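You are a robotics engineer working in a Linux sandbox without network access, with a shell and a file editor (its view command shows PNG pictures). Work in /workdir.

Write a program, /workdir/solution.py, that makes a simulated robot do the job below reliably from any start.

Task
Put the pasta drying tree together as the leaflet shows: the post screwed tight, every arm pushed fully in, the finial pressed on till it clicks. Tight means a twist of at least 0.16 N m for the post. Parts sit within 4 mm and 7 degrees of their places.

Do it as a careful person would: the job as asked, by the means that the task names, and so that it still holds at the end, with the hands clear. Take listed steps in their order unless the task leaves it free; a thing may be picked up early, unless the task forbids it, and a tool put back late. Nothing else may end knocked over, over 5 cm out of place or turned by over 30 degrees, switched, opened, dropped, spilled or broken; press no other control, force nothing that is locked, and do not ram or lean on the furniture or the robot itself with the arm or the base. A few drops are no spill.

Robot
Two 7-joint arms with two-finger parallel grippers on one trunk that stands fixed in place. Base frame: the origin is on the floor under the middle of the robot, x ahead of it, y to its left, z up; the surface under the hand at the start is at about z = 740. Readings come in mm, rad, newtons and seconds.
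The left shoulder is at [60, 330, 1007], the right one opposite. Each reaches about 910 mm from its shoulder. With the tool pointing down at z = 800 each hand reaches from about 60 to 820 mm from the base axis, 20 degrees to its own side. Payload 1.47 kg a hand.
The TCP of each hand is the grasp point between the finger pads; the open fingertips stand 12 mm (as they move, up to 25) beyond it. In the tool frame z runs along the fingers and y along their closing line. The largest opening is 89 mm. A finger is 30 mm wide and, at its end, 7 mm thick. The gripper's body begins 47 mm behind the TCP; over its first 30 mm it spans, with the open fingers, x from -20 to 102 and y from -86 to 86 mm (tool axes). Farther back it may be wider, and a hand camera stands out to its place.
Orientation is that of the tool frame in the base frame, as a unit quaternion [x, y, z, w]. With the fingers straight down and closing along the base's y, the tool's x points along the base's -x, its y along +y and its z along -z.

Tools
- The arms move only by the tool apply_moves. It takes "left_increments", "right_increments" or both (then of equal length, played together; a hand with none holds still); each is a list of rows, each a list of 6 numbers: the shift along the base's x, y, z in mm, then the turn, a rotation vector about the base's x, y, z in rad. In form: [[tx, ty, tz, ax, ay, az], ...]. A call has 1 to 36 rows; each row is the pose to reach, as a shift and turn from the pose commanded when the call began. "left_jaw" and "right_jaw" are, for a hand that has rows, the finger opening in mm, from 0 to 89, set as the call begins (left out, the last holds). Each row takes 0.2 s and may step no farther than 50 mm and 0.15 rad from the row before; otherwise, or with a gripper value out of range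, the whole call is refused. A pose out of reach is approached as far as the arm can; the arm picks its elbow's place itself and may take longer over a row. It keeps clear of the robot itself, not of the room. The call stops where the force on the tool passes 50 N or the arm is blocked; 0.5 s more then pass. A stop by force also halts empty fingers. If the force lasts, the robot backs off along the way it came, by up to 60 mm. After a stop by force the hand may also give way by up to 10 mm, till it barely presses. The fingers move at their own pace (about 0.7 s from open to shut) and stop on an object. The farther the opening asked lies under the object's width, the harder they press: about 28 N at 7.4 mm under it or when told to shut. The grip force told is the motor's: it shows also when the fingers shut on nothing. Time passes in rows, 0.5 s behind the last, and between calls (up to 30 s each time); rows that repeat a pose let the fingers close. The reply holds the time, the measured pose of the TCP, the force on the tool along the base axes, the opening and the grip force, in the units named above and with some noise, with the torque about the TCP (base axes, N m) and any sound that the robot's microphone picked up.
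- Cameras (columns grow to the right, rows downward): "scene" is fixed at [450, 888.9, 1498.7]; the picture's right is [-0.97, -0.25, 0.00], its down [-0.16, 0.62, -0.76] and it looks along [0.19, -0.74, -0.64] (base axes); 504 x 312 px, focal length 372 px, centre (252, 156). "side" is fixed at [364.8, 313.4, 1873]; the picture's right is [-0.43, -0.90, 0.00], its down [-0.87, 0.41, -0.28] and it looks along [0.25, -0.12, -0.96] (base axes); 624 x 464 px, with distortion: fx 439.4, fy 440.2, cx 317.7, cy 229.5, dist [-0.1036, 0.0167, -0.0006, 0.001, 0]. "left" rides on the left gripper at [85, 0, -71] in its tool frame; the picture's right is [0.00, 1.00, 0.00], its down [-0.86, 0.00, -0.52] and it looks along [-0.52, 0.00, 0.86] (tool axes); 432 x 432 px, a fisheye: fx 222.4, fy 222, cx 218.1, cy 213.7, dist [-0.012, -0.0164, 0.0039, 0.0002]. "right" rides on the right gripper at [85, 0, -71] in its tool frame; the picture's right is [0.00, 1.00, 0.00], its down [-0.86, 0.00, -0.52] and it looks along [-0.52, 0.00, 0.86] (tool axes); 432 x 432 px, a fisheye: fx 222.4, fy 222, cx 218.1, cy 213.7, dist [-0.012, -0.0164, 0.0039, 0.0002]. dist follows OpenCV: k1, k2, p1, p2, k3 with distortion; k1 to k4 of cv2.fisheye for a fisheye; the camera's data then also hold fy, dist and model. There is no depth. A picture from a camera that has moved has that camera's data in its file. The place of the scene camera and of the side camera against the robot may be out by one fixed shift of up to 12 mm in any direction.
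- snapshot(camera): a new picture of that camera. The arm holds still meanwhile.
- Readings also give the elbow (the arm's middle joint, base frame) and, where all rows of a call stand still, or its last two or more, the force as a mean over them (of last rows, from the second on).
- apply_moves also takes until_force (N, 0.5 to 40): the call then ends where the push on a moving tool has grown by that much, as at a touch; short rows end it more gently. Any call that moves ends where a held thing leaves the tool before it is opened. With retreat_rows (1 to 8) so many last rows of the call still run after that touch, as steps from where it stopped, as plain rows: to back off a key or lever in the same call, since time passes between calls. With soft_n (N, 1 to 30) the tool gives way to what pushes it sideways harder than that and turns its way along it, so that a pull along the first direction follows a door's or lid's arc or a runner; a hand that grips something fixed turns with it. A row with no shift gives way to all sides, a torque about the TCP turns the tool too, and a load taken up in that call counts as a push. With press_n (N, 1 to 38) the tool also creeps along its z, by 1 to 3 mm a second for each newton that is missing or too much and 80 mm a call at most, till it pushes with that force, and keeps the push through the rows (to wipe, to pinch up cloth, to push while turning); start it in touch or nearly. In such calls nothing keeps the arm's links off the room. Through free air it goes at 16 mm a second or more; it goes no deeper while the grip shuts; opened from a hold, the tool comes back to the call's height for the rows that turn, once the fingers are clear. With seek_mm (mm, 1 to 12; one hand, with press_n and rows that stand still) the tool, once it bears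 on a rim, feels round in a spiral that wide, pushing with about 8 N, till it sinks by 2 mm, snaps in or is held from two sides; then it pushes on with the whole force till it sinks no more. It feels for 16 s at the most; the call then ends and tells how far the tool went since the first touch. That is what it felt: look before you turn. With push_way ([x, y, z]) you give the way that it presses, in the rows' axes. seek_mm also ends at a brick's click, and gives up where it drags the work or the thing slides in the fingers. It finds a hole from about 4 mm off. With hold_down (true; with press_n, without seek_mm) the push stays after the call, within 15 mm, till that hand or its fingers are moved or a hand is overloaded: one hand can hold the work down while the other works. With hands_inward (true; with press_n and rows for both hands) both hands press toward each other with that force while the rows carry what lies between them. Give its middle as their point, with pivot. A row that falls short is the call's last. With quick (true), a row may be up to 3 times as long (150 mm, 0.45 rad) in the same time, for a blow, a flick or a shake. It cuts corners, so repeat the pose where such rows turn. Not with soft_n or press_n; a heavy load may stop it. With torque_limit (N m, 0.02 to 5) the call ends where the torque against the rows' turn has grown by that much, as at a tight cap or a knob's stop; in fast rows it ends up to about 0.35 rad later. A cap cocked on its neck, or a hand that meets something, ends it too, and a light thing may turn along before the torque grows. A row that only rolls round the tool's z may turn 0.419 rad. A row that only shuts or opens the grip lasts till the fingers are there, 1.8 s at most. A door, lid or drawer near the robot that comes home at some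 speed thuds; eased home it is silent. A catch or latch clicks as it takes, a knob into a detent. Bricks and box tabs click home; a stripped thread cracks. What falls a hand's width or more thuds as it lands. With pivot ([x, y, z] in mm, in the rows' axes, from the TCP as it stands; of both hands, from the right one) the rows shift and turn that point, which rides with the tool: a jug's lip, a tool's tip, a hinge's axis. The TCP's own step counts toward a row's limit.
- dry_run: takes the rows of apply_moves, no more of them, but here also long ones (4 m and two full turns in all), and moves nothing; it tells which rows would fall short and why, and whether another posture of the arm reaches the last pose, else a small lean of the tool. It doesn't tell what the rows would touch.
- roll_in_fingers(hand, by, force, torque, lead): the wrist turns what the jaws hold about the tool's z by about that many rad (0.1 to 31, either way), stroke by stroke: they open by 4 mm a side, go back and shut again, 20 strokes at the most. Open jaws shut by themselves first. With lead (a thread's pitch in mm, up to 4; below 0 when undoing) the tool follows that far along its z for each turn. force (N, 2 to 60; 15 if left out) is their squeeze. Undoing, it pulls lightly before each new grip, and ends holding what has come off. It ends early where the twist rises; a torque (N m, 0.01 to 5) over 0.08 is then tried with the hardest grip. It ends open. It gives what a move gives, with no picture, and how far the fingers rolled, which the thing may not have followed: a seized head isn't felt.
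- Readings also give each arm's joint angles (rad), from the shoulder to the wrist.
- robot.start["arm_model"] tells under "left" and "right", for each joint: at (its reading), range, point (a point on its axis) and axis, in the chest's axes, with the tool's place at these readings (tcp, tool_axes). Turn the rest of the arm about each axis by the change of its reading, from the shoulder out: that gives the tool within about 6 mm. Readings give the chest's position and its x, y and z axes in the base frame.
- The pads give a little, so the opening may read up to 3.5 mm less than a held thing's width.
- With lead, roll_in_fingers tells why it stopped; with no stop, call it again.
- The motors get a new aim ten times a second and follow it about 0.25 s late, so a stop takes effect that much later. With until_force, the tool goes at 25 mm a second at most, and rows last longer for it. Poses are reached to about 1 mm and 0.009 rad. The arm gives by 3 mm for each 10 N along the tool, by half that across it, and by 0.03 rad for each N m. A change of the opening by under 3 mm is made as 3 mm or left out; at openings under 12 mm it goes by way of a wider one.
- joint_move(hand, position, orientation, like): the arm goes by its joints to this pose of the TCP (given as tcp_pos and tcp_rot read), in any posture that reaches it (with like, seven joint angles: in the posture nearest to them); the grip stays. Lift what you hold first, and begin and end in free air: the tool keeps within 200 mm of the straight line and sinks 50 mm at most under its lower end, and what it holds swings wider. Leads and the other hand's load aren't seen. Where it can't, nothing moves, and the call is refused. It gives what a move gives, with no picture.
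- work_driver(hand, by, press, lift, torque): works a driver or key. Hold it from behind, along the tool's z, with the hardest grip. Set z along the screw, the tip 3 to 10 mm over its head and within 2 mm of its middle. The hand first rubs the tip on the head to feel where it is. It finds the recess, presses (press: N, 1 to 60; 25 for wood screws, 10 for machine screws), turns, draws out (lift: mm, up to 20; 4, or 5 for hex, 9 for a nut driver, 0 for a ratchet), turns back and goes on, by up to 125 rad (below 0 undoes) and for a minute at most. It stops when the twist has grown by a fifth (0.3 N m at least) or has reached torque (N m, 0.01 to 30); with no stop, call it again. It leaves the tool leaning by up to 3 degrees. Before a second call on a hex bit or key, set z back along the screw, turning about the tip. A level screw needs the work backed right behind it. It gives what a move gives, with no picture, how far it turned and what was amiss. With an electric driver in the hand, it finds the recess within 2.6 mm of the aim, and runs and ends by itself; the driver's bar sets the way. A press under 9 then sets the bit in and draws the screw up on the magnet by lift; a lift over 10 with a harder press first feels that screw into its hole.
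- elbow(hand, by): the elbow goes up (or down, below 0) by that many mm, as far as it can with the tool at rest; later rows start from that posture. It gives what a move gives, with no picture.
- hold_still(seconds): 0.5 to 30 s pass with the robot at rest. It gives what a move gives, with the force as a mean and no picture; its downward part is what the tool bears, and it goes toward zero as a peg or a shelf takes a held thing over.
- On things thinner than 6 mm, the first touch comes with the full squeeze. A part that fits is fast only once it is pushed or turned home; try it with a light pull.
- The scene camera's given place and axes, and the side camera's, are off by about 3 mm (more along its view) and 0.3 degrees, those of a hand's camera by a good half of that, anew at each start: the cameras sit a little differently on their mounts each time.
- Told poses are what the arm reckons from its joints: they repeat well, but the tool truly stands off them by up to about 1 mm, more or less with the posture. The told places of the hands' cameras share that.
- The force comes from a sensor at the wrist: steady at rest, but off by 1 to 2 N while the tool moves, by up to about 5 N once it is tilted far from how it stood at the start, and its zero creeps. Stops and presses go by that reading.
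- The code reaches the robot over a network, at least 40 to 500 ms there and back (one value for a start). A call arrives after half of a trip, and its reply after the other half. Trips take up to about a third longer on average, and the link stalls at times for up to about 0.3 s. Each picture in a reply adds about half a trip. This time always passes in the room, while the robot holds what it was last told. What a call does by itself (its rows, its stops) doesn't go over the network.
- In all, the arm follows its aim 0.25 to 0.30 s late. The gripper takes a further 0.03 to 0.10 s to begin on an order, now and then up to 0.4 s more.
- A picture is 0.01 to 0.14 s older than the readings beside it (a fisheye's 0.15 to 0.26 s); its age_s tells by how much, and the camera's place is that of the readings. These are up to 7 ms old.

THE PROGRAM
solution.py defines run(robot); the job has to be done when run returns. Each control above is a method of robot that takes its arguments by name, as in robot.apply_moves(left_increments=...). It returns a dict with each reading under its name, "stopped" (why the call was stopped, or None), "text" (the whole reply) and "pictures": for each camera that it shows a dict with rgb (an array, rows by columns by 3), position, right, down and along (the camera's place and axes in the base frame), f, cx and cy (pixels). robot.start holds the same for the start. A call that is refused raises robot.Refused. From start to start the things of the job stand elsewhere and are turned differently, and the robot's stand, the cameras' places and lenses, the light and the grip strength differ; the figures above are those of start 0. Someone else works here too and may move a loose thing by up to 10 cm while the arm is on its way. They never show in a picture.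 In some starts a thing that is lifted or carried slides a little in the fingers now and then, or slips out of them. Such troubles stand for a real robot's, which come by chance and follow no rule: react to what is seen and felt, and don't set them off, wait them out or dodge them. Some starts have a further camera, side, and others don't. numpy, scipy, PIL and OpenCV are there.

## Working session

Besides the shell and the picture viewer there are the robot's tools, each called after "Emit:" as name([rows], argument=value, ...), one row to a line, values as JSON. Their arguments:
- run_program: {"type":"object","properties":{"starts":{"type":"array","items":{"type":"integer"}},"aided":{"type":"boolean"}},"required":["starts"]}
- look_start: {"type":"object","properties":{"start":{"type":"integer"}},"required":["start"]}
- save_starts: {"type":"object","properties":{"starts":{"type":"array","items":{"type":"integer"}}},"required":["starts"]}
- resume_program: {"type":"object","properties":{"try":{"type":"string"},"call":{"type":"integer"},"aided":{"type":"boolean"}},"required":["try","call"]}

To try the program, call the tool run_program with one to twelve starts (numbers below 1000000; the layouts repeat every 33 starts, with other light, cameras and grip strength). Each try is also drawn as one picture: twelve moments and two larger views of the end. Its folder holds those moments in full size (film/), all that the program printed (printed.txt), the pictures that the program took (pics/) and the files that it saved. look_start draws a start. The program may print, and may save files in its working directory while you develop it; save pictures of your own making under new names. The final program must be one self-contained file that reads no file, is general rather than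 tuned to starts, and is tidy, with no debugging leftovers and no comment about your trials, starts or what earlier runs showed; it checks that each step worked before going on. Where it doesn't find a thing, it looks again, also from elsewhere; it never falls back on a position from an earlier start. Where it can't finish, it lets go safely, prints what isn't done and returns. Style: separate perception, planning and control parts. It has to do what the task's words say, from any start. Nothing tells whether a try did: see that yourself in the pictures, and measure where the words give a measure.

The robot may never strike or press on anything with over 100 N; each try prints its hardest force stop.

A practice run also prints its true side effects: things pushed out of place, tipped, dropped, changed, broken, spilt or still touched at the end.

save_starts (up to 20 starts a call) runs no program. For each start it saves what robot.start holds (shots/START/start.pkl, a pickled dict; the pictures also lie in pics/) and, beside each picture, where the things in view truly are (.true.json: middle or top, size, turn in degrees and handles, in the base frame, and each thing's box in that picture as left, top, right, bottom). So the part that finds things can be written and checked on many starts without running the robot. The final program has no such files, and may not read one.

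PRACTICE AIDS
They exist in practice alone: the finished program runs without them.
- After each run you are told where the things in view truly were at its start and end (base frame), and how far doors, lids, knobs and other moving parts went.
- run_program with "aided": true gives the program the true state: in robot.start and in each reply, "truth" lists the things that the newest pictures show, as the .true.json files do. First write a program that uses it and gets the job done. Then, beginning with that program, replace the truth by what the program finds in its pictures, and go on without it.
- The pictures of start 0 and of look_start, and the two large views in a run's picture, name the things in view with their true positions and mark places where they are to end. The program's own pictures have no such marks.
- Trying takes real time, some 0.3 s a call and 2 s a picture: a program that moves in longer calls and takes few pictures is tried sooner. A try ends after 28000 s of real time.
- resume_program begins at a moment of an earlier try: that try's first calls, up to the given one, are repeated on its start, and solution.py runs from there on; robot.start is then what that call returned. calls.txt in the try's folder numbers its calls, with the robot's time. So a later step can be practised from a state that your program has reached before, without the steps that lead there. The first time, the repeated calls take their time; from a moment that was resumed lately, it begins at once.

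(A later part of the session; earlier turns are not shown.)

View /workdir/runs/044_start119/film.png

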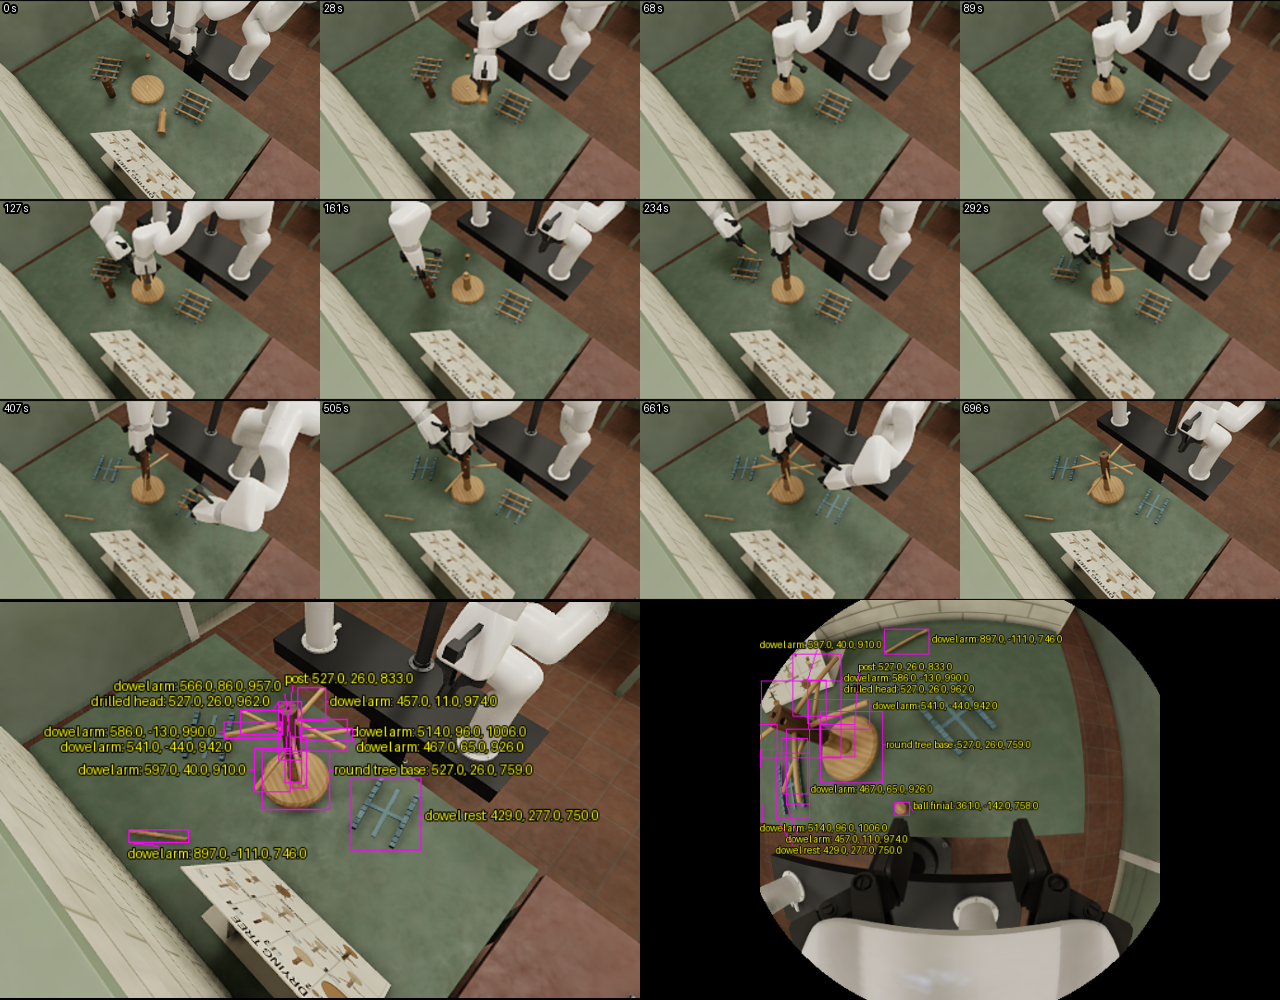

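View /workdir/runs/044_start120/film.png

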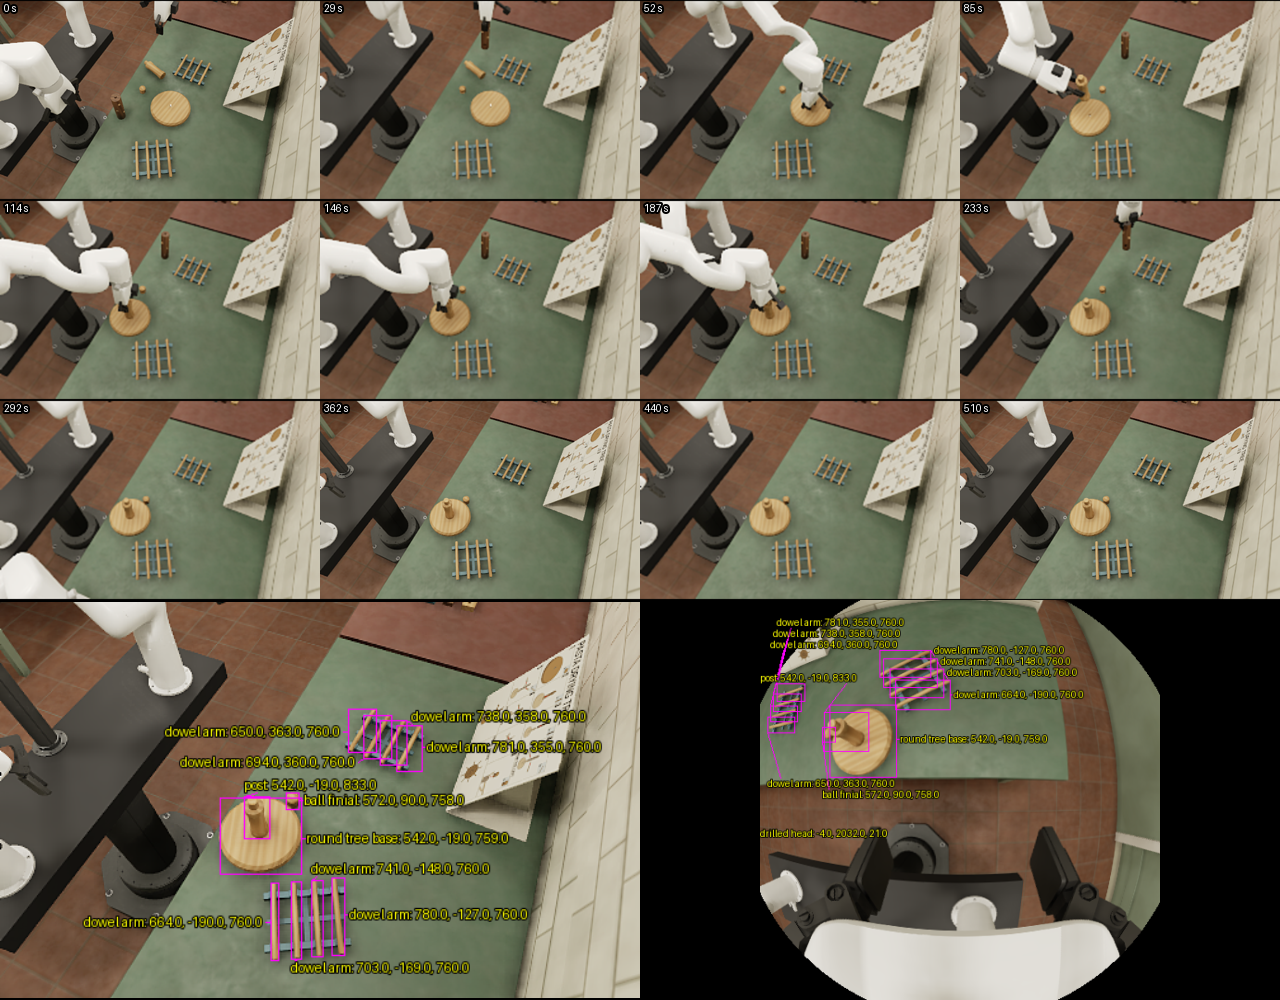

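```bash
cd /workdir; cat src/c_planning.py
```

```text
# =============================================================================
# Planning
# =============================================================================

ALL_ROUND = np.radians(np.arange(0, 360, 15.0))
STAGE, HOVER, GOAL = 0, 2, 5        # places on a way down
SKEWS = (-0.3, 0.3, -0.55, 0.55)    # of the jaws against a lying part that is out of reach otherwise
ARM_GRIP = 106.0                    # how far from its tip an arm is held for fitting


class Arm:
    """One arm's kinematics, for many postures at once."""

    def __init__(self, start, side):
        model = start["arm_model"][side]
        chest, origin = np.array(start["chest axes"], float).T, np.array(start["chest position"], float)
        self.zero = np.array(model["at"], float)
        self.low, self.high = np.array(model["range"], float).T + [[0.15], [-0.15]]
        self.low[3] = 0.62                                  # short of a straight elbow
        self.points = np.array(model["point"]) @ chest.T + origin
        self.axes = unit(np.array(model["axis"]) @ chest.T)
        self.tcp = chest @ model["tcp"] + origin
        self.tool = Rotation.from_matrix(chest @ np.array(model["tool_axes"]).T).as_matrix()
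        self.shoulder = self.points[1]
        self.roll_sign = np.sign(self.axes[6] @ self.tool[:, 2])

    def forward(self, joints):
        """Tool rotations and positions, and the joints' points and axes."""
        change = joints - self.zero
        rotation, shift = np.tile(np.eye(3), (len(joints), 1, 1)), np.zeros((len(joints), 3))
        points, axes = [], []
        for point, axis, angle in zip(self.points, self.axes, change.T[:, :, None, None]):
            points.append(rotation @ point + shift)
            axes.append(rotation @ axis)
            skew = np.cross(np.eye(3), axis)
            rotation = rotation @ (np.eye(3) + np.sin(angle) * skew + (1 - np.cos(angle)) * (skew @ skew))
            shift = points[-1] - rotation @ point
        return rotation @ self.tool, rotation @ self.tcp + shift, np.stack(points, 1), np.stack(axes, 1)

    def solve(self, joints, rotations, positions, steps):
        """Follow tool poses with the least joint motion, as the robot does; also tells which got there."""
        for _ in range(steps):
            rotation, position, points, axes = self.forward(joints)
            error = np.hstack([(positions - position) / 300, turn_vector(rotations @ rotation.swapaxes(1, 2))])
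            reached = length(error) < 0.005
            if reached.all():
                break
            slopes = np.concatenate([np.cross(axes, position[:, None] - points) / 300, axes], 2)
            change = (slopes @ np.linalg.solve(slopes.swapaxes(1, 2) @ slopes + 2e-3 * np.eye(6),
                                               error[..., None]))[..., 0]
            joints = joints + change / np.maximum(1, np.abs(change).max(1, keepdims=True) / 0.45)
        return joints, reached

    def strain(self, joints):
        """How awkward postures are; infinite beyond the joints' ranges."""
        room = np.minimum(joints - self.low, self.high - joints)
        cost = 1.5 * (ramp(room, 0.4, 0) ** 2).sum(1) + np.abs(joints) @ (0.05, 0, 0.25, 0, 0.15, 0, 0)
        return np.where(room.min(1) > 0, cost, np.inf)

    def postures(self, rotations, positions):
        """For each tool pose, a few elbow-up postures that take it, and whether they do."""
        bearing = heading_of(positions - 200 * rotations[..., 2] - self.shoulder) * self.axes[0, 2]
        seeds = np.array([(-0.6 * swing, 0.3, swing, 1.5, 0, 1.2, 0) for swing in (0, -0.7, 0.7)])
        joints = (seeds + np.multiply.outer(bearing, np.eye(7)[0])[:, None]).reshape(-1, 7)
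        rotations, positions = np.repeat(rotations, 3, 0), np.repeat(positions, 3, 0)
        local = self.forward(joints)[0].swapaxes(1, 2) @ rotations
        joints[:, 6] += self.roll_sign * np.arctan2(local[:, 1, 0] - local[:, 0, 1], local[:, 0, 0] + local[:, 1, 1])
        joints, reached = self.solve(joints, rotations, positions, 16)
        joints[:, ::2] = wrap(joints[:, ::2])
        return joints.reshape(-1, 3, 7), reached.reshape(-1, 3)

    def balls(self, joints, tool_balls):
        """Balls in the base frame that cover the links, the hand and what it holds."""
        rotation, position, points, axes = self.forward(joints)
        shoulder, upper, elbow, wrist, flange = (points[:, index] for index in (1, 2, 3, 4, 6))
        forearm = axes[:, 4] * np.sign(((wrist - elbow) * axes[:, 4]).sum(1, keepdims=True))
        centres = [shoulder + part * (upper - shoulder) for part in (0, 0.3, 0.55, 0.8)] + [elbow]
        centres += [wrist - back * forearm for back in (280, 210, 140, 70, 0)]
        centres += [flange - back * rotation[..., 2] for back in (97, 48)]
        radii = np.tile([105.0, 90, 62, 70, 115, 70, 55, 60, 85, 85, 60, 45], (len(joints), 1))
        return np.concatenate([np.dstack([np.stack(centres, 1), radii]),
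                               place_balls(tool_balls, rotation, position)], 1)


class Space:
    """What an arm must keep clear of. It may come close to the parts in near, and touch those in without."""

    def __init__(self, world, other_arm, near=(), without=()):
        self.other_arm = other_arm
        self.close = [Solid((TABLE - 500) * UP, np.eye(3), (3000, 3000, 500), 1)] + world.rests()
        self.wary = world.furniture()
        for part in world.parts("loose", "fitted"):
            if part in without:
                continue
            if part in near or (part.shape is DOWEL and part.state == "loose"):
                self.close += part.solids(1 if part in near else 2.5)
            else:
                self.wary += part.solids(5)

    def gaps(self, balls):
        """The least gap of each set of balls to anything, and to the things to be wary of."""
        flat = balls.reshape(-1, 4)
        to_arm = (cdist(flat[:, :3], self.other_arm[:, :3]) - self.other_arm[:, 3]).min(1) - flat[:, 3] - 12
        wary = np.minimum(self.least_gap(self.wary, flat), to_arm).reshape(balls.shape[:-1]).min(-1)
        return np.minimum(wary, self.least_gap(self.close, flat).reshape(balls.shape[:-1]).min(-1)), wary

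    @staticmethod
    def least_gap(solids, balls, far=60.0):
        least = np.full(len(balls), far)
        for solid in solids:
            near = length(balls[:, :3] - solid.centre) - balls[:, 3] < length(solid.half) + solid.room + far
            least[near] = np.minimum(least[near], solid.gap(balls[near]))
        return least


@dataclass(frozen=True, eq=False)
class Path:
    """Tool positions to go through at one rotation, and the postures at the first and the last of them."""
    cost: float
    index: int
    rotation: np.ndarray
    positions: np.ndarray
    first: np.ndarray
    last: np.ndarray


def choose_path(hand, space, tool_balls, rotations, tracks, costs):
    """The best of many tracks, each with its rotation and cost, that is in reach and clear; or None."""
    arm = hand.arm
    wrists = tracks - 247 * rotations[:, None, :, 2]
    index = np.flatnonzero((length(wrists - arm.shoulder).max(1) < 715) & np.isfinite(costs))
    if len(index):
        gaps, berths = space.gaps(place_balls(tool_balls, rotations[index, None], tracks[index]))
        clear = gaps.min(1) > 0
        index, costs = index[clear], (costs[index] + ramp(berths.min(1), 30, 0))[clear]
    if not len(index):
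        return None
    first, reached = arm.postures(rotations[index], tracks[index, 0])
    index, costs = (np.repeat(values, 3)[reached.ravel()] for values in (index, costs))
    first = joints = first[reached]
    strain = np.zeros(len(first))
    for step in range(tracks.shape[1]):
        if len(index):
            joints, reached = arm.solve(joints, rotations[index], tracks[index, step], 10)
            gaps, berths = space.gaps(arm.balls(joints, tool_balls[:0]))
            strain = np.maximum(strain, arm.strain(joints) + ramp(berths, 40, 0))
            keep = reached & (gaps > 0) & np.isfinite(strain)
            index, costs, first, joints, strain = (a[keep] for a in (index, costs, first, joints, strain))
    if not len(index):
        return None
    costs = costs + strain + 0.06 * np.abs(first - hand.joints).sum(1)
    best = costs.argmin()
    return Path(costs[best], index[best], rotations[index[best]], tracks[index[best]], first[best], joints[best])


def plan_travel(world, hand, start, goal, space, tool_balls, rng):
    """Postures that lead from one posture to another in straight, clear joint moves, or None.

    The hand stays before the robot, and over all loose things or the lower of its ends; a load keeps over the table.
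    """
    arm, ends = hand.arm, np.array([start, goal])
    end_balls = arm.balls(ends, tool_balls)
    end_gaps = space.gaps(end_balls)[0]
    floor = min(world.loose_top(), (end_balls[..., 2] - end_balls[..., 3]).min()) - 20
    rear = min(240, arm.forward(ends)[1][:, 0].min()) - 40

    def clear(a, b):
        joints = np.linspace(a, b, int(np.abs(b - a) @ (40, 40, 30, 30, 20, 20, 8)) + 3)
        balls = arm.balls(joints, tool_balls)
        needed = np.minimum(25, (end_gaps - 3 + 50 * cdist(joints, ends)).min(1))
        return ((balls[..., 2] - balls[..., 3]).min() > floor and arm.forward(joints)[1][:, 0].min() > rear
                and (space.gaps(balls)[0] > needed).all())

    if clear(start, goal):
        return split_travel(arm, [start, goal])
    blends = start + np.multiply.outer(np.linspace(0, 1, 5), goal - start)
    rotations, positions = arm.forward(blends)[:2]
    inward = unit((arm.shoulder - positions) * (1, 1, 0))
    nodes = [ends, [hand.lookout], blends[rng.integers(5, size=30)] + rng.normal(0, 0.35, (30, 7))]
    for up, back in ((70, 0), (60, 70), (160, 0), (160, 60), (160, 170), (280, 0), (280, 150)):
        joints, reached = arm.solve(blends, rotations, positions + up * UP + back * inward, 12)
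        nodes.append(joints[reached])
    nodes = np.vstack(nodes)
    usable = (space.gaps(arm.balls(nodes, tool_balls))[0] > 20) & np.isfinite(arm.strain(nodes))
    nodes = np.vstack([ends, nodes[2:][usable[2:]]])
    costs = cdist(nodes, nodes, "chebyshev") + 0.3 * cdist(nodes, nodes) + 0.5
    if hand.part:
        costs[:, 2:] += 3 * ramp(world.inside_table(arm.forward(nodes[2:])[1]), 50, -10)
    queue, reached = [(0.0, 0.0, [0])], set()
    while queue:
        _, cost, route = heapq.heappop(queue)
        if route[-1] in reached or (len(route) > 1 and not clear(*nodes[route[-2:]])):
            continue
        if route[-1] == 1:
            return split_travel(arm, nodes[route])
        reached.add(route[-1])
        for node in set(range(len(nodes))) - reached:
            so_far = cost + costs[route[-1], node]
            heapq.heappush(queue, (so_far + costs[node, 1] * (node != 1), so_far, route + [node]))
    return None


def split_travel(arm, postures):
    """The same joint path in pieces that each keep near a straight line, as a joint move must."""
    pieces = []
    for a, b in zip(postures[:-1], postures[1:]):
        track = arm.forward(np.linspace(a, b, 15))[1]
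        stray = length(track - np.linspace(track[0], track[-1], 15)).max()
        if stray > 130 or track[:, 2].min() < track[[0, -1], 2].min() - 30:
            pieces += split_travel(arm, [a, (a + b) / 2, b])
        else:
            pieces.append(b)
    return pieces


@dataclass(frozen=True)
class Hold:
    """A way to take a part between the pads."""
    along: float        # where on its axis
    width: float        # how thick it is there
    opening: float      # of the jaws on the way in
    tilt: float         # of the hand, in degrees
    drop: float         # how far the pads' lowest corner is under that place
    sense: int = 0      # of a lying part: whether the camera is toward its top (1) or its foot (-1)
    skew: float = 0.0   # of the jaws against a lying part, which turns as they shut
    cost: float = 0.0

    def pad_point(self):
        """The point of the tool that goes onto the part's axis."""
        sine, cosine = abs(np.sin(np.radians(self.tilt))), np.cos(np.radians(self.tilt))
        inward = min(FINGER_WIDTH / 2, self.drop / (2 * sine + 1e-9))
        return np.array([np.sign(self.tilt) * (inward - FINGER_WIDTH / 2), 0,
                         fingertip(self.width) - (self.drop - inward * sine) / cosine])

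    def in_hand(self):
        """The part's pose in the tool frame, once it is held."""
        rotation = pointing(0.0, np.radians(self.tilt))
        axis = rotation.T @ (self.sense * X if self.sense else UP)
        return Pose(self.pad_point() - self.along * axis, axis)

    def centred(self, pose):
        """A part's pose in the tool frame after the jaws have shut on it."""
        axis = unit(pose.axis * (1, 0, 1))
        return Pose(pose.point(self.along) * (1, 0, 1) - self.along * axis, axis)

    def tool_poses(self, pose):
        """The rotations and positions of the tool that give this hold, and what each costs."""
        if self.sense:
            rolls = np.radians([0, -8, 8, -16, 16, -24, 24])
            plain = pointing(heading_of(self.sense * pose.axis), np.radians(self.tilt))
            rotations = turn(self.skew * UP) @ turn(np.outer(rolls, pose.axis)) @ plain
            costs = 3 * np.abs(rolls)
        else:
            rotations = pointing(ALL_ROUND, np.radians(self.tilt))
            costs = np.zeros(len(rotations))
        return rotations, pose.point(self.along) - rotations @ self.pad_point(), costs + self.cost


def holds_for(part, purpose):
    """Ways to take a part as it stands or lies, cheapest first: to "fit" it or only to "shift" it."""
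    shape, holds = part.shape, []
    if shape is BASE:
        holds = [Hold(36, 8, 30, tilt, 7.5, cost=abs(tilt) / 30) for tilt in (0, 12, 24, -15)]
    elif shape is DOWEL and purpose == "fit":
        holds = [Hold(along, 12, 28, tilt, drop, sense, cost=abs(tilt - 45) / 20 + (11 - drop) / 4)
                 for tilt in (45, 35, 55) for drop in (11, 8, 4.5)
                 for along, sense in ((DOWEL.length - ARM_GRIP, 1), (ARM_GRIP, -1))]
    elif shape is DOWEL:
        holds = [Hold(80 + off, 12, 28, tilt, drop, sense, cost=abs(tilt) / 15 + abs(off) / 30 + (9 - drop) / 5)
                 for tilt in (0, 10, -10, 25, 45, 60) for off in (0, -25, 25, -68, 68) for drop in (9, 4)
                 for sense in (1, -1)]
        holds += [Hold(80 + off, 12, 64, tilt, 4, sense, skew, cost=4 + tilt / 60 + abs(off) / 30 + 2 * abs(skew))
                  for tilt in (40, 60) for off in (0, -45, 45) for sense in (1, -1) for skew in SKEWS + (-0.9, 0.9)]
    elif part.pose.upright:
        along, width = {POST: (102, 42), HEAD: (144, 42), FINIAL: (24, 32)}[shape]
        drop = 14 if shape is HEAD else 11
        holds = [Hold(along, width, width + 24, tilt, drop, cost=abs(tilt - 5) / 45)
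                 for tilt in (0, 15, -15, 30, 45, -35, 58)]
    else:
        along, width = {POST: (55, 36), HEAD: (95, 42), FINIAL: (24, 32)}[shape]
< truncated lines 281-309 >
... with their edge."""
    outward = pointing(0.0, np.pi / 4).T @ -X
    return Pose(np.array([FINGER_WIDTH / 2, 0, fingertip(0)]) - DOWEL.length * outward, outward)


PUSHING = pushed_arm()


def tip_first(shape, in_hand):
    """An arm is the same at both ends; call the end that stands out before the fingers its foot."""
    return in_hand.reversed(shape.length) if shape is DOWEL and in_hand.axis[0] > 0 else in_hand


def way_down(positions, backs, stage, hover):
    """Tracks down to tool positions along these directions, from a stage by way of a hover height."""
    stage = max(stage, hover)
    rises = np.array([stage, (stage + hover) / 2, hover, 0.6 * hover, 0.25 * hover, 0])
    return positions[:, None] + rises[:, None] * (backs / backs[..., 2:])[..., None, :]


def holder_height(world):
    """The height of the TCP of a hand that holds the head by its top and can turn over the fitted arms."""
    tops = [arm.pose.foot[2] + DOWEL.radius + 2 + fingertip(2 * HEAD.radius) for arm in world.fitted_arms()]
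    return max([HEAD_TOP + 4] + tops)


def plan_site(world, shoulders):
    """Where the base should stand so that both hands reach over it, and the parts in its way there."""
    start = world.base.pose.foot[:2]
    sites = np.vstack([start, grid((380, 680), (-220, 221), 10.0).reshape(-1, 2)])
    reach = cdist(sites, shoulders[:, :2]).max(1)
    overhang = np.maximum(BASE.radius + 5 - world.inside_table(sites), 0)
    shift = length(sites - start)
    costs = ((np.maximum(reach - 585, 0) / 22) ** 2 + overhang / 6 + 2 * ramp(sites[:, 0], 470, 400)
             + 1.2 * (shift > 0) + shift / 400 + 100 * (reach > 636) + 100 * (overhang > 45))
    track = start + np.linspace(0, 1, 16)[:, None, None] * (sites - start)
    discs = np.concatenate([track, np.broadcast_to((TABLE + 15, BASE.radius), track.shape)], -1)

    def gaps(solids):
        return np.min([solid.gap(discs) for solid in solids], 0)

    def hits(solids):
        gap = gaps(solids)
        return gap.min(0) < np.minimum(10, gap[0] - 1)

    arms = [solid for arm in world.arms if arm.state == "loose" for solid in arm.solids(0)]
    costs += 100 * hits(world.furniture() + world.rests() + arms)
    if arms:
        costs += 2 * ramp(gaps(arms)[-1], 70, 0)
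    blocked = {part: hits(part.solids(0)) for part in world.parts("loose") if part.shape in (POST, HEAD, FINIAL)}
    if world.finial in blocked:
        blocked[world.finial] |= length(sites - world.finial.middle[:2]) < 150
    best = np.argmin(costs + 2.5 * sum(blocked.values()))
    return at_height(sites[best], TABLE), [part for part in blocked if blocked[part][best]], costs[best] < 100


def free_slots(world):
    """Poses of an arm on the rests that are not taken."""
    taken = [arm.middle for arm in world.parts("loose") if arm.shape is DOWEL]
    return [pose for slot in world.slots if all(length(slot.point(DOWEL.length / 2) - middle) > 20 for middle in taken)
            for pose in (slot, slot.reversed(DOWEL.length))]


def free_places(world, part, way, shoulder, keep_clear, count=70):
    """Poses of a part that rests this way, clear of everything and of some discs (x, y, radius), best first."""
    shape, (height, lying) = part.shape, way
    spots = grid((300, 800), (-440, 441), 20.0).reshape(-1, 2)
    swings = np.array([0, -0.7, 0.7, -1.3, 1.3, -1.8, 1.8] if lying else [0.0])
    spots, swings = np.repeat(spots, len(swings), 0), np.tile(swings, len(spots))
    axes = level(heading_of(shoulder[:2] - spots) + swings) if lying else np.tile(UP, (len(spots), 1))
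    feet = np.column_stack([spots, np.full(len(spots), height)]) - shape.length / 2 * axes
    points = feet[:, None] + np.linspace(0.1, 0.9, 5)[:, None] * shape.length * axes[:, None]
    balls = np.dstack([points, np.full(points.shape[:2], shape.radius)])
    solids = world.furniture() + world.rests() + [
        solid for other in world.parts("loose", "fitted") if other is not part for solid in other.solids(0)]
    gaps = [solid.gap(balls) for solid in solids] + [world.inside_table(points) - shape.radius - 10]
    gaps += [length(points[..., :2] - disc[:2]) - disc[2] - shape.radius + 20 for disc in keep_clear]
    gaps = np.min(gaps, (0, 2))
    costs = (length(spots - part.middle[:2]) / 500 + 1.5 * ramp(gaps, 70, 20) + 0.3 * np.abs(swings)
             + 3 * ramp(length(spots - shoulder[:2]), 560, 760))
    marks, chosen = np.column_stack([spots, 100 * swings]), []
    for index in np.argsort(costs):
        if gaps[index] > 20 and len(chosen) < count and all(length(marks[index] - marks[chosen]) > 45):
            chosen.append(index)
    return [Pose(feet[index], axes[index]) for index in chosen]


@dataclass(frozen=True, eq=False)
class Grasp:
    cost: float
    hand: object
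    part: Part
    hold: Hold
    path: Path


@dataclass(frozen=True, eq=False)
class Station:
    """How the hands share the fitting of arms: one holds the head, the other comes from this heading."""
    cost: float
    holder: object
    holder_path: Path
    heading: float

    def holder_balls(self):
        holder = self.holder
        return holder.balls() if holder.busy else holder.arm.balls(self.holder_path.last[None], hand_balls(62))[0]


class Planner:
    """Chooses hands, holds and ways. A hand that need not stay where it is counts as parked."""

    def __init__(self, world):
        self.world = world
        self.tries = Counter()
        self.rng = np.random.default_rng(0)

    def space(self, hand, near=(), without=()):
        other = hand.other
        return Space(self.world, other.balls(None if other.stays else other.lookout), near, without)

    def travel(self, hand, joints):
        """Postures that lead to this one, by way of the lookout if need be; or None."""
        space, balls = Space(self.world, hand.other.balls()), hand.tool_balls()
        for stops in ([joints], [joints], [hand.lookout, joints], [joints], [hand.lookout, joints]):
            legs = [plan_travel(self.world, hand, start, goal, space, balls, self.rng)
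                    for start, goal in zip([hand.joints] + stops, stops)]
            if all(legs):
                return sum(legs, [])
        return None

    def way_to_view(self, hand, spot):
        """To where the hand's camera is at this spot and looks down."""
        rotations = pointing(ALL_ROUND, CAMERA_TILT)
        path = choose_path(hand, self.space(hand), hand.tool_balls(), rotations,
                           (spot - rotations @ CAMERA_IN_TOOL)[:, None], np.zeros(len(rotations)))
        return path if path and self.leads_out(hand, path, hand.opening, hand.part, hand.in_hand) else None

    def way_to_survey(self, hand, arms, headings_used):
        """To where the camera looks down on the tree from a new side, with few of these arms behind the fingers."""
        headings, backs = np.tile(ALL_ROUND, 2), np.repeat([30, 100], len(ALL_ROUND))
        rotations = pointing(headings, CAMERA_TILT)
        spots = self.world.on_axis(HEAD_TOP + 200) - backs[:, None] * level(headings)
        costs = backs / 35 + 8 * np.mean([level(headings) @ arm.pose.axis < -0.75 for arm in arms], 0)
        for used in headings_used:
            costs += 4 * ramp(np.abs(wrap(headings - used)), 0.9, 0.3)
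        return choose_path(hand, self.space(hand), hand.tool_balls(), rotations,
                           (spots - rotations @ CAMERA_IN_TOOL)[:, None], costs)

    def way_to_take(self, hand, part, hold, drag=None, only=None):
        rotations, positions, costs = hold.tool_poses(part.pose)
        if only is not None:
            costs = np.where(np.arange(len(costs)) == only, costs, np.inf)
        stage = 80 if part.shape is HEAD else self.world.loose_top() - part.pose.point(hold.along)[2] + hold.drop
        tracks = way_down(positions, way_back(rotations), stage, 58 if part.shape is HEAD else 50)
        if drag is not None:
            tracks = np.hstack([tracks, positions[:, None] + np.outer((0.33, 0.67, 1), drag), tracks[:, :1] + drag])
        space = self.space(hand, [part] + (self.world.tree() if part.astray else []))
        return choose_path(hand, space, hand_balls(hold.opening), rotations, tracks, costs)

    def way_to_set(self, hand, shape, in_hand, pose, depth=0.0):
        """Down with a held part to this pose, over a pin that long, and away from it with open jaws.

        An arm that sags comes from higher up and from beyond its tip, so that the rest turns it level again.
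        """
        slant, hover = (UP - 0.25 * pose.axis, 112) if hand.sags else (UP, depth + 28)
        rotations, positions = tool_pose(in_hand, pose, level(ALL_ROUND) @ pose.rotation.T)
        usable = rotations[:, 2, 2] < -0.05
        top = pose.point(shape.length)[2] + (0 if pose.upright else shape.radius)
        backs = np.where(usable[:, None], way_back(rotations), UP)
        tracks = np.hstack([way_down(positions, slant, self.world.loose_top() - pose.foot[2], hover),
                            way_down(positions, backs, 0, top - positions[0, 2] + 45)[:, HOVER + 1:1:-1]])
        return choose_path(hand, self.space(hand, self.world.tree()), hand_balls(2 * shape.radius + 18),
                           rotations, tracks, np.where(usable, 2 * np.abs(rotations[:, 2, 1]), np.inf))

    def way_from_above(self, hand, height, headings=ALL_ROUND, tilt=0.0):
        """Straight down over the tree, the camera toward one of these headings, with the other hand out of the way."""
        world = self.world
        top = max([world.loose_top()] + [part.pose.point(part.shape.length)[2] + 10 for part in world.tree()])
        rotations = pointing(headings, tilt)
        spots = world.on_axis(height) - (fingertip(0) + FINIAL.radius) * (rotations[:, :, 2] + UP)
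        space = Space(world, hand.other.balls(hand.other.lookout), world.tree())
        return choose_path(hand, space, hand_balls(62), rotations, way_down(spots, UP, top + 25 - height, 20),
                           np.zeros(len(headings)))

    def way_to_brace(self, hand):
        """Down with shut fingers to just over the base's rim, where that is over the table."""
        tilts = np.radians([45, 55, 65])
        rotations = np.concatenate([pointing(ALL_ROUND + np.pi, tilt) for tilt in tilts])
        spots = np.tile(self.world.on_axis(BASE_TOP + 4) + 80 * level(ALL_ROUND), (len(tilts), 1))
        positions = spots - rotations @ (-FINGER_WIDTH / 2, 0, fingertip(0))
        costs = np.where(self.world.inside_table(spots) > 10, 0.0, np.inf)
        return choose_path(hand, self.space(hand, [self.world.base]), hand_balls(0), rotations,
                           way_down(positions, way_back(rotations), 70, 30), costs)

    def way_to_hole(self, hand, in_hand, hole, station):
        """In with an arm, or behind one, from outside the circle of the others; then up, and aside to look at it."""
        world = self.world
        outward, across = level(station.heading), level(station.heading + np.pi / 2)
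        rotation, position = tool_pose(in_hand, world.arm_pose(hole, station.heading), across)
        run, leave = 60 if in_hand is PUSHING else 205, 35 * way_back(rotation)
        tracks = position + np.array([np.vstack([np.outer((1, 0.75, 0.5, 0.3, 0.15, 0), run * outward), leave,
                                                 leave + 15 * UP + 65 * outward + aside * across])
                                      for aside in (-80, 80)])
        space = Space(world, station.holder_balls(), world.tree(), world.fitted_arms())
        return choose_path(hand, space, hand_balls(30), np.array([rotation] * 2), tracks,
                           1.5 * ramp(world.inside_table(tracks[:, STAGE]), 30, -70))

    def station(self, hand, in_hand, holes):
        """The best way for this hand to fit arms to these holes while the other holds the head, or None."""
        stations, toward = [], heading_of(hand.arm.shoulder - self.world.on_axis(0))
        for heading in toward + np.radians(np.arange(-75, 76, 15)):
            if held := self.way_from_above(hand.other, holder_height(self.world), np.array([heading + np.pi])):
                station = Station(held.cost, hand.other, held, heading)
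                paths = [self.way_to_hole(hand, in_hand, hole, station) for hole in (holes[0], holes[-1])]
                if all(paths):
                    stations.append(replace(station, cost=held.cost + max(path.cost for path in paths)))
        return min(stations, key=lambda station: station.cost, default=None)

    def grasp(self, part, purpose, hands, onward=None, drag=None):
        """The cheapest grasp of a part from which onward(hand, in_hand) finds a way too, or None."""
        best = None
        for hold, hand in itertools.product(holds_for(part, purpose), hands):
            if best and best.cost < hold.cost + 1:
                break
            path = self.way_to_take(hand, part, hold, drag)
            further = path and (onward(hand, tip_first(part.shape, hold.in_hand())) if onward else path)
            if further:
                across = ramp(part.middle[1] * np.sign(hand.arm.shoulder[1]), 50, -250)
                cost = path.cost + (further.cost if onward else 0) + 2 * across + 0.7 * self.tries[hand, part, hold]
                if (not best or cost < best.cost) and self.leads_out(hand, path, hold.opening, part, hold.in_hand()):
                    best = Grasp(cost, hand, part, hold, path)
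        return best

    def leads_out(self, hand, path, opening, part, in_hand):
        """Whether the arm gets from the start of this path to its lookout, with this part in the hand if any."""
        balls = hand_balls(opening)
        if part and part.shape is not BASE:
            balls = np.vstack([balls, part_balls(part.shape, in_hand)])
        space = self.space(hand, without=[part])
        return (space.gaps(hand.arm.balls(path.first[None], balls))[0] > 5
                and plan_travel(self.world, hand, path.first, hand.lookout, space, balls, self.rng))

    def way_to_rest(self, hand, part, in_hand, keep_clear, for_good=False):
        """The way with a held part to a free place, and that place; unless for good, it can be taken again there."""
        world, shape = self.world, part.shape
        for rank, way in enumerate(RESTING[shape][:2]):
            if shape is DOWEL and rank == 0:
                poses = free_slots(world)
            else:
                poses = free_places(world, part, way, hand.arm.shoulder, keep_clear)
            for pose in poses:
                path, laid = self.way_to_set(hand, shape, in_hand, pose), Part(shape, pose)
                takes = (self.way_to_take(taker, laid, hold)
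                         for hold in holds_for(laid, "fit") for taker in (hand, hand.other))
                if path and (for_good or any(takes)) and self.leads_out(hand, path, 2 * shape.radius, part, in_hand):
                    return replace(path, cost=path.cost + 4 * rank), pose
        return None, None
```

```bash
cd /workdir; cat src/a_model.py
```

```text
"""Assemble a wooden pasta drying tree with a two-armed robot.

The program has five parts: the model of the kit and the gripper, perception,
planning, control, and the job itself. Lengths are in mm, angles in rad, and
places in the robot's base frame unless a name says otherwise.
"""
import copy
import heapq
import itertools
from collections import Counter
from dataclasses import dataclass, replace
from functools import partial

import cv2
import numpy as np
from scipy.spatial.distance import cdist
from scipy.spatial.transform import Rotation

# =============================================================================
# Model: geometry helpers, the kit and the gripper
# =============================================================================

X, Y, UP = np.eye(3)
SIDES = ("left", "right")


class Setback(Exception):
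    """A step did not work out; it may be tried again."""


class Refusal(Setback):
    """The robot would not do what was asked, and has not moved."""


class Slip(Setback):
    """A part has left the fingers, its foot being at this place."""

    def __init__(self, part, place):
        super().__init__(f"the {part.shape.name} slipped out of the fingers")
        self.part, self.place = part, place


def unit(vector):
    vector = np.asarray(vector, float)
    return vector / (np.linalg.norm(vector, axis=-1, keepdims=True) + 1e-12)


def length(vector):
    return np.linalg.norm(vector, axis=-1)


def wrap(angle):
    return (angle + np.pi) % (2 * np.pi) - np.pi


def ramp(value, low, high):
    return np.clip((value - low) / (high - low), 0.0, 1.0)


def level(heading):
    """The horizontal unit vector with this heading."""
    return np.stack([np.cos(heading), np.sin(heading), np.zeros_like(heading)], -1)


def heading_of(vector):
    return np.arctan2(vector[..., 1], vector[..., 0])


def at_height(point, z):
    return np.array([point[0], point[1], z])


def turn(vector):
    return Rotation.from_rotvec(vector).as_matrix()


def turn_vector(rotation):
    return Rotation.from_matrix(rotation).as_rotvec()


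def turn_onto(start, goal):
    """The shortest rotation that takes one direction to another."""
    normal = np.cross(start, goal)
    return turn(unit(normal) * np.arctan2(length(normal), start @ goal))


def frame(z, y):
    """The rotation with this z axis and a y axis as near to y as may be."""
    x, z = np.broadcast_arrays(unit(np.cross(y, z)), unit(z))
    return np.stack([x, np.cross(z, x), z], -1)


def pointing(heading, tilt):
    """A hand that leans from straight down toward its camera's heading (or away, below 0)."""
    return frame(level(heading) * np.sin(tilt) - UP * np.cos(tilt), level(heading - np.pi / 2))


@dataclass(frozen=True, eq=False)
class Pose:
    """Where a turned part is: the middle of its foot and the direction of its axis."""
    foot: np.ndarray
    axis: np.ndarray

    def point(self, along):
        return self.foot + np.multiply.outer(along, self.axis)

    def moved(self, rotation, shift):
        return Pose(rotation @ self.foot + shift, rotation @ self.axis)

    def seen_from(self, rotation, origin):
        return Pose(rotation.T @ (self.foot - origin), rotation.T @ self.axis)

    def shifted(self, shift):
        return Pose(self.foot + shift, self.axis)

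    def turned(self, vector, along):
        """The pose after a turn about a point of the axis."""
        axis = turn(vector) @ self.axis
        return Pose(self.point(along) - along * axis, axis)

    def reversed(self, span):
        return Pose(self.point(span), -self.axis)

    @property
    def upright(self):
        return self.axis[2] > 0.9

    @property
    def rotation(self):
        return frame(self.axis, Y if self.upright else UP)


class Shape:
    """A turned part, made of convex pieces that are each a list of (height, radius)."""

    def __init__(self, name, colour, *pieces, body=None):
        self.name, self.colour = name, colour
        self.pieces = [np.array(piece, float) for piece in pieces]
        self.length, self.radius = np.vstack(self.pieces).max(0)
        self.body = body or self.length     # the length that looks the same end for end

    def radius_at(self, along):
        return np.max([np.interp(along, *piece.T, left=0, right=0) for piece in self.pieces], 0)

    def clouds(self, pose):
        """For each piece, points whose convex hull it is."""
        angles = np.linspace(0, 2 * np.pi, 96 if self.radius > 50 else 48, endpoint=False)
        ring = level(angles) @ turn_onto(UP if pose.axis[2] > 0 else -UP, pose.axis).T
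        return [np.vstack([pose.point(along) + radius * ring for along, radius in piece])
                for piece in self.pieces]


TABLE = 740.0
BASE = Shape("base", "pale", [(4, 95), (16.5, 95), (26, 87)])
POST = Shape("post", "pale", [(0, 21), (16, 21), (22, 18)], [(22, 18), (88, 18)],
             [(88, 18), (94, 21), (110, 21)], [(110, 11), (131, 11), (134, 8)], body=110)
HEAD = Shape("head", "dark", [(0, 21), (162, 21)], [(162, 5), (172, 5)], body=162)
FINIAL = Shape("finial", "pale", [(0, 15), (3.5, 15), (8, 11.5)], [(8, 11.5), (12, 11.5)],
               [(12, 11.5), (17, 14.6), (21, 15.8), (24, 16), (27, 15.5), (30, 13.8), (33, 10.6), (36, 4)])
DOWEL = Shape("arm", "pale", [(0, 4.5), (1.5, 6), (158.5, 6), (160, 4.5)])
LIT_DOWEL = Shape("arm", "bright", *DOWEL.pieces)                           # as it shows against other pale wood
FITTED_DOWEL = Shape("arm", "bright", [(30, 6), (158.5, 6), (160, 4.5)])    # what stands out of the head

BASE_TOP = TABLE + 26
SHOULDER = BASE_TOP + 110            # of the screwed-in post; the head stands on it
HEAD_TOP = SHOULDER + 162
THREAD_TURNS, THREAD_LENGTH = 4, 5.0
STUD_LENGTH, TENON_LENGTH, PEG_LENGTH = 12.0, 24.0, 10.0
HOLE_HEIGHTS = 35.5 + 16.0 * np.arange(8)           # over the head's foot
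HOLE_ANGLES = np.radians(135.0) * np.arange(8)      # from the lowest hole
HOLE_RADIUS, HOLE_DEPTH = 6.5, 30.0
ARM_START = HEAD.radius - HOLE_DEPTH                # inner end of a fitted arm, from the axis
ARM_DROOP = 0.033                                   # of a fitted arm, by the play in its hole
VIEWING_GAP = 12.0                                  # between a held arm and its hole, while both are measured
REST_HEIGHT = TABLE + 20                            # of an arm's axis on its rest
LEAFLET_WIDTH, LEAFLET_HEIGHT, LEAFLET_LEAN = 420.0, 265.0, 134.0

# How each part can rest: the height of its middle and whether it lies. The usual way comes first.
# From the third on, the part rests on the base or, if it is an arm, on other arms.
RESTING = {
    BASE: [(TABLE + 13, False)],
    HEAD: [(TABLE + 86, False), (TABLE + 21, True), (BASE_TOP + 21, True)],
    POST: [(TABLE + 21, True), (TABLE + 67, False), (BASE_TOP + 21, True)],
    DOWEL: [(REST_HEIGHT, True), (TABLE + 6, True), (BASE_TOP + 6, True)],
    FINIAL: [(TABLE + 18, False), (TABLE + 16, True), (BASE_TOP + 18, False), (BASE_TOP + 16, True)],
}

FINGER_WIDTH, FINGER_THICKNESS = 30.0, 7.0
CAMERA_IN_TOOL = np.array([85.0, 0.0, -71.0])
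CAMERA_TILT = np.radians(31)         # of a hand whose camera looks straight down


def fingertip(opening):
    """How far the fingertips stand beyond the TCP; they swing on links as they shut."""
    return np.sqrt(55.0 ** 2 - (opening / 2 - 9) ** 2) - 30.0


def finger_balls(opening):
    """Balls (x, y, z, radius) in the tool frame that cover the fingers and their links."""
    y, z = opening / 2, fingertip(opening)
    one = [(x, y + 3.5, z - 3.5, 3.5) for x in (-12, -4, 4, 12)]
    one += [(x, y + 6, z - back, 6) for x in (-9.5, 0, 9.5) for back in (13, 23, 33)]
    one += [(0, y + 14, z - 46, 14), (0, y + 26, z - 61, 16), (0, y / 2 + 36, z / 2 - 76, 18)]
    return np.vstack([one, np.multiply(one, (1, -1, 1, 1))])


BODY_BALLS = np.array([(0, y, -64, 22) for y in (-36, -12, 12, 36)]
                      + [(0, -24, -102, 40), (0, 24, -102, 40), (0, 0, -145, 48)], float)
CAMERA_BALLS = np.array([(86, 0, -78, 23), (66, 0, -106, 14), (48, 0, -124, 14)], float)


def hand_balls(opening):
    return np.vstack([finger_balls(opening), BODY_BALLS, CAMERA_BALLS])


def part_balls(shape, pose):
    along = np.linspace(shape.radius, shape.length - shape.radius, int(shape.length / shape.radius / 1.5) + 1)
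    return np.column_stack([pose.point(along), np.full(len(along), 1.2 * shape.radius)])


def place_balls(balls, rotation, position):
    """Balls of the tool frame in the base frame; the poses may be stacked."""
    centres = balls[:, :3] @ np.swapaxes(rotation, -1, -2) + position[..., None, :]
    return np.concatenate([centres, np.broadcast_to(balls[:, 3:], centres.shape[:-1] + (1,))], -1)


@dataclass(frozen=True, eq=False)
class Solid:
    """A box (three half sizes) or a cylinder about its z (radius, half length), with the room it needs."""
    centre: np.ndarray
    rotation: np.ndarray
    half: tuple
    room: float

    def gap(self, balls):
        local = (balls[..., :3] - self.centre) @ self.rotation
        if len(self.half) == 2:
            local = np.stack([length(local[..., :2]), local[..., 2]], -1)
        over = np.abs(local) - self.half
        return length(np.maximum(over, 0)) + np.minimum(over.max(-1), 0) - balls[..., 3] - self.room


@dataclass(eq=False)
class Part:
    shape: Shape
    pose: Pose = None               # None while its place is not known
    state: str = "loose"            # or "held", or "fitted"
    hole: int = None                # of a fitted arm
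    astray: bool = False            # whether it may rest in an unusual way
    doubted: bool = False           # whether a close look has failed to find it at its place

    def lose(self):
        self.state, self.pose, self.hole, self.astray = "loose", None, None, True

    @property
    def middle(self):
        return self.pose.point(self.shape.length / 2)

    def stands_out(self, pose):
        """How far along its axis this pose lies beyond the part's own."""
        return (pose.foot - self.pose.foot) @ self.pose.axis

    def clouds(self):
        return (self.shape if self.hole is None else FITTED_DOWEL).clouds(self.pose)

    def solids(self, room):
        return [Solid(self.pose.point((piece[0, 0] + piece[-1, 0]) / 2), self.pose.rotation,
                      (piece[:, 1].max(), (piece[-1, 0] - piece[0, 0]) / 2), room)
                for piece in self.shape.pieces]


class World:
    """What is known of the table and the things on it."""

    def __init__(self):
        self.front, self.wall, self.slope = 300.0, 950.0, 0.0
        self.leaflet = None
        self.base, self.post, self.head, self.finial = (Part(shape) for shape in (BASE, POST, HEAD, FINIAL))
        self.arms = [Part(DOWEL) for _ in HOLE_HEIGHTS]
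        self.slots = []             # poses of arms on the rests, also of those taken since
        self.hole_heading = None    # of the lowest hole in the fitted head
        self.arms_doubted = False   # whether a close look has not borne out which holes are filled
        self.mirages = []           # (shape, middle) of finds that a close look has not borne out

    @property
    def kit(self):
        return [self.base, self.head, self.post, *self.arms, self.finial]

    def parts(self, *states):
        return [part for part in self.kit if part.state in states and part.pose is not None]

    def tree(self):
        return [self.base] + self.parts("fitted")

    def fitted_arms(self):
        return [arm for arm in self.arms if arm.state == "fitted"]

    def loose_top(self):
        """The height over which a hand passes anything loose, wherever that has been put."""
        return TABLE + (185 if self.head.state == "loose" else 75)

    def on_axis(self, z):
        return at_height(self.base.pose.foot, z)

    def arm_pose(self, hole, heading=None):
        """The pose of an arm that is fully in this hole, as the head stands or while the hole has this heading."""
        heading = self.hole_heading + HOLE_ANGLES[hole] if heading is None else heading
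        return Pose(self.on_axis(SHOULDER + HOLE_HEIGHTS[hole]) + ARM_START * level(heading), level(heading))

    def place_tree(self, middle):
        """Put the base here, and with it all that is fitted to it."""
        self.base.pose = Pose(at_height(middle, TABLE), UP)
        for part, z in ((self.post, BASE_TOP), (self.head, SHOULDER), (self.finial, HEAD_TOP)):
            if part.state == "fitted":
                part.pose = Pose(self.on_axis(z), UP)
        self.turn_head(self.hole_heading)

    def catch(self, part, place):
        """A part that slips out right over its pin is taken to be on it, until a look or a touch tells otherwise."""
        due = [other for other in (self.post, self.head, self.finial) if other.state != "fitted"][:1]
        if part in due and self.base.pose is not None and length((place - self.base.pose.foot)[:2]) < 8:
            part.state = "fitted"
            self.place_tree(self.base.pose.foot)

    def turn_head(self, hole_heading):
        self.hole_heading = hole_heading
        for arm in self.fitted_arms():
            seat = self.arm_pose(arm.hole)
            arm.pose = Pose(seat.foot, unit(seat.axis - ARM_DROOP * UP))

    def inside_table(self, spots):
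        """How far spots are from the table's front edge and from the wall."""
        x = spots[..., 0] - self.slope * spots[..., 1]
        return np.minimum(x - self.front, self.wall - x)

    def rests(self):
        solids = []
        for slot in self.slots:
            rotation, middle = frame(UP, np.cross(UP, slot.axis)), slot.point(DOWEL.length / 2)
            solids.append(Solid(at_height(middle, TABLE), rotation, (56, 24, 5), 0.5))
            solids += [Solid(at_height(middle + side * slot.axis, TABLE), rotation, (7, 24, 21), 1.5)
                       for side in (-56, 56)]
        return solids

    def furniture(self):
        solids = [Solid(np.array([self.wall + 500, 0, TABLE]), turn(-np.arctan(self.slope) * UP),
                        (500, 2000, 2000), 25)]
        if self.leaflet is not None:
            edge, heading = self.leaflet
            rise = LEAFLET_LEAN * level(heading) + LEAFLET_HEIGHT * UP
            rotation = frame(rise, level(heading + np.pi / 2))
            solids.append(Solid(edge + rise / 2 + 50 * rotation[:, 0], rotation,
                                (50, LEAFLET_WIDTH / 2, length(rise) / 2), 10))
        return solids
```

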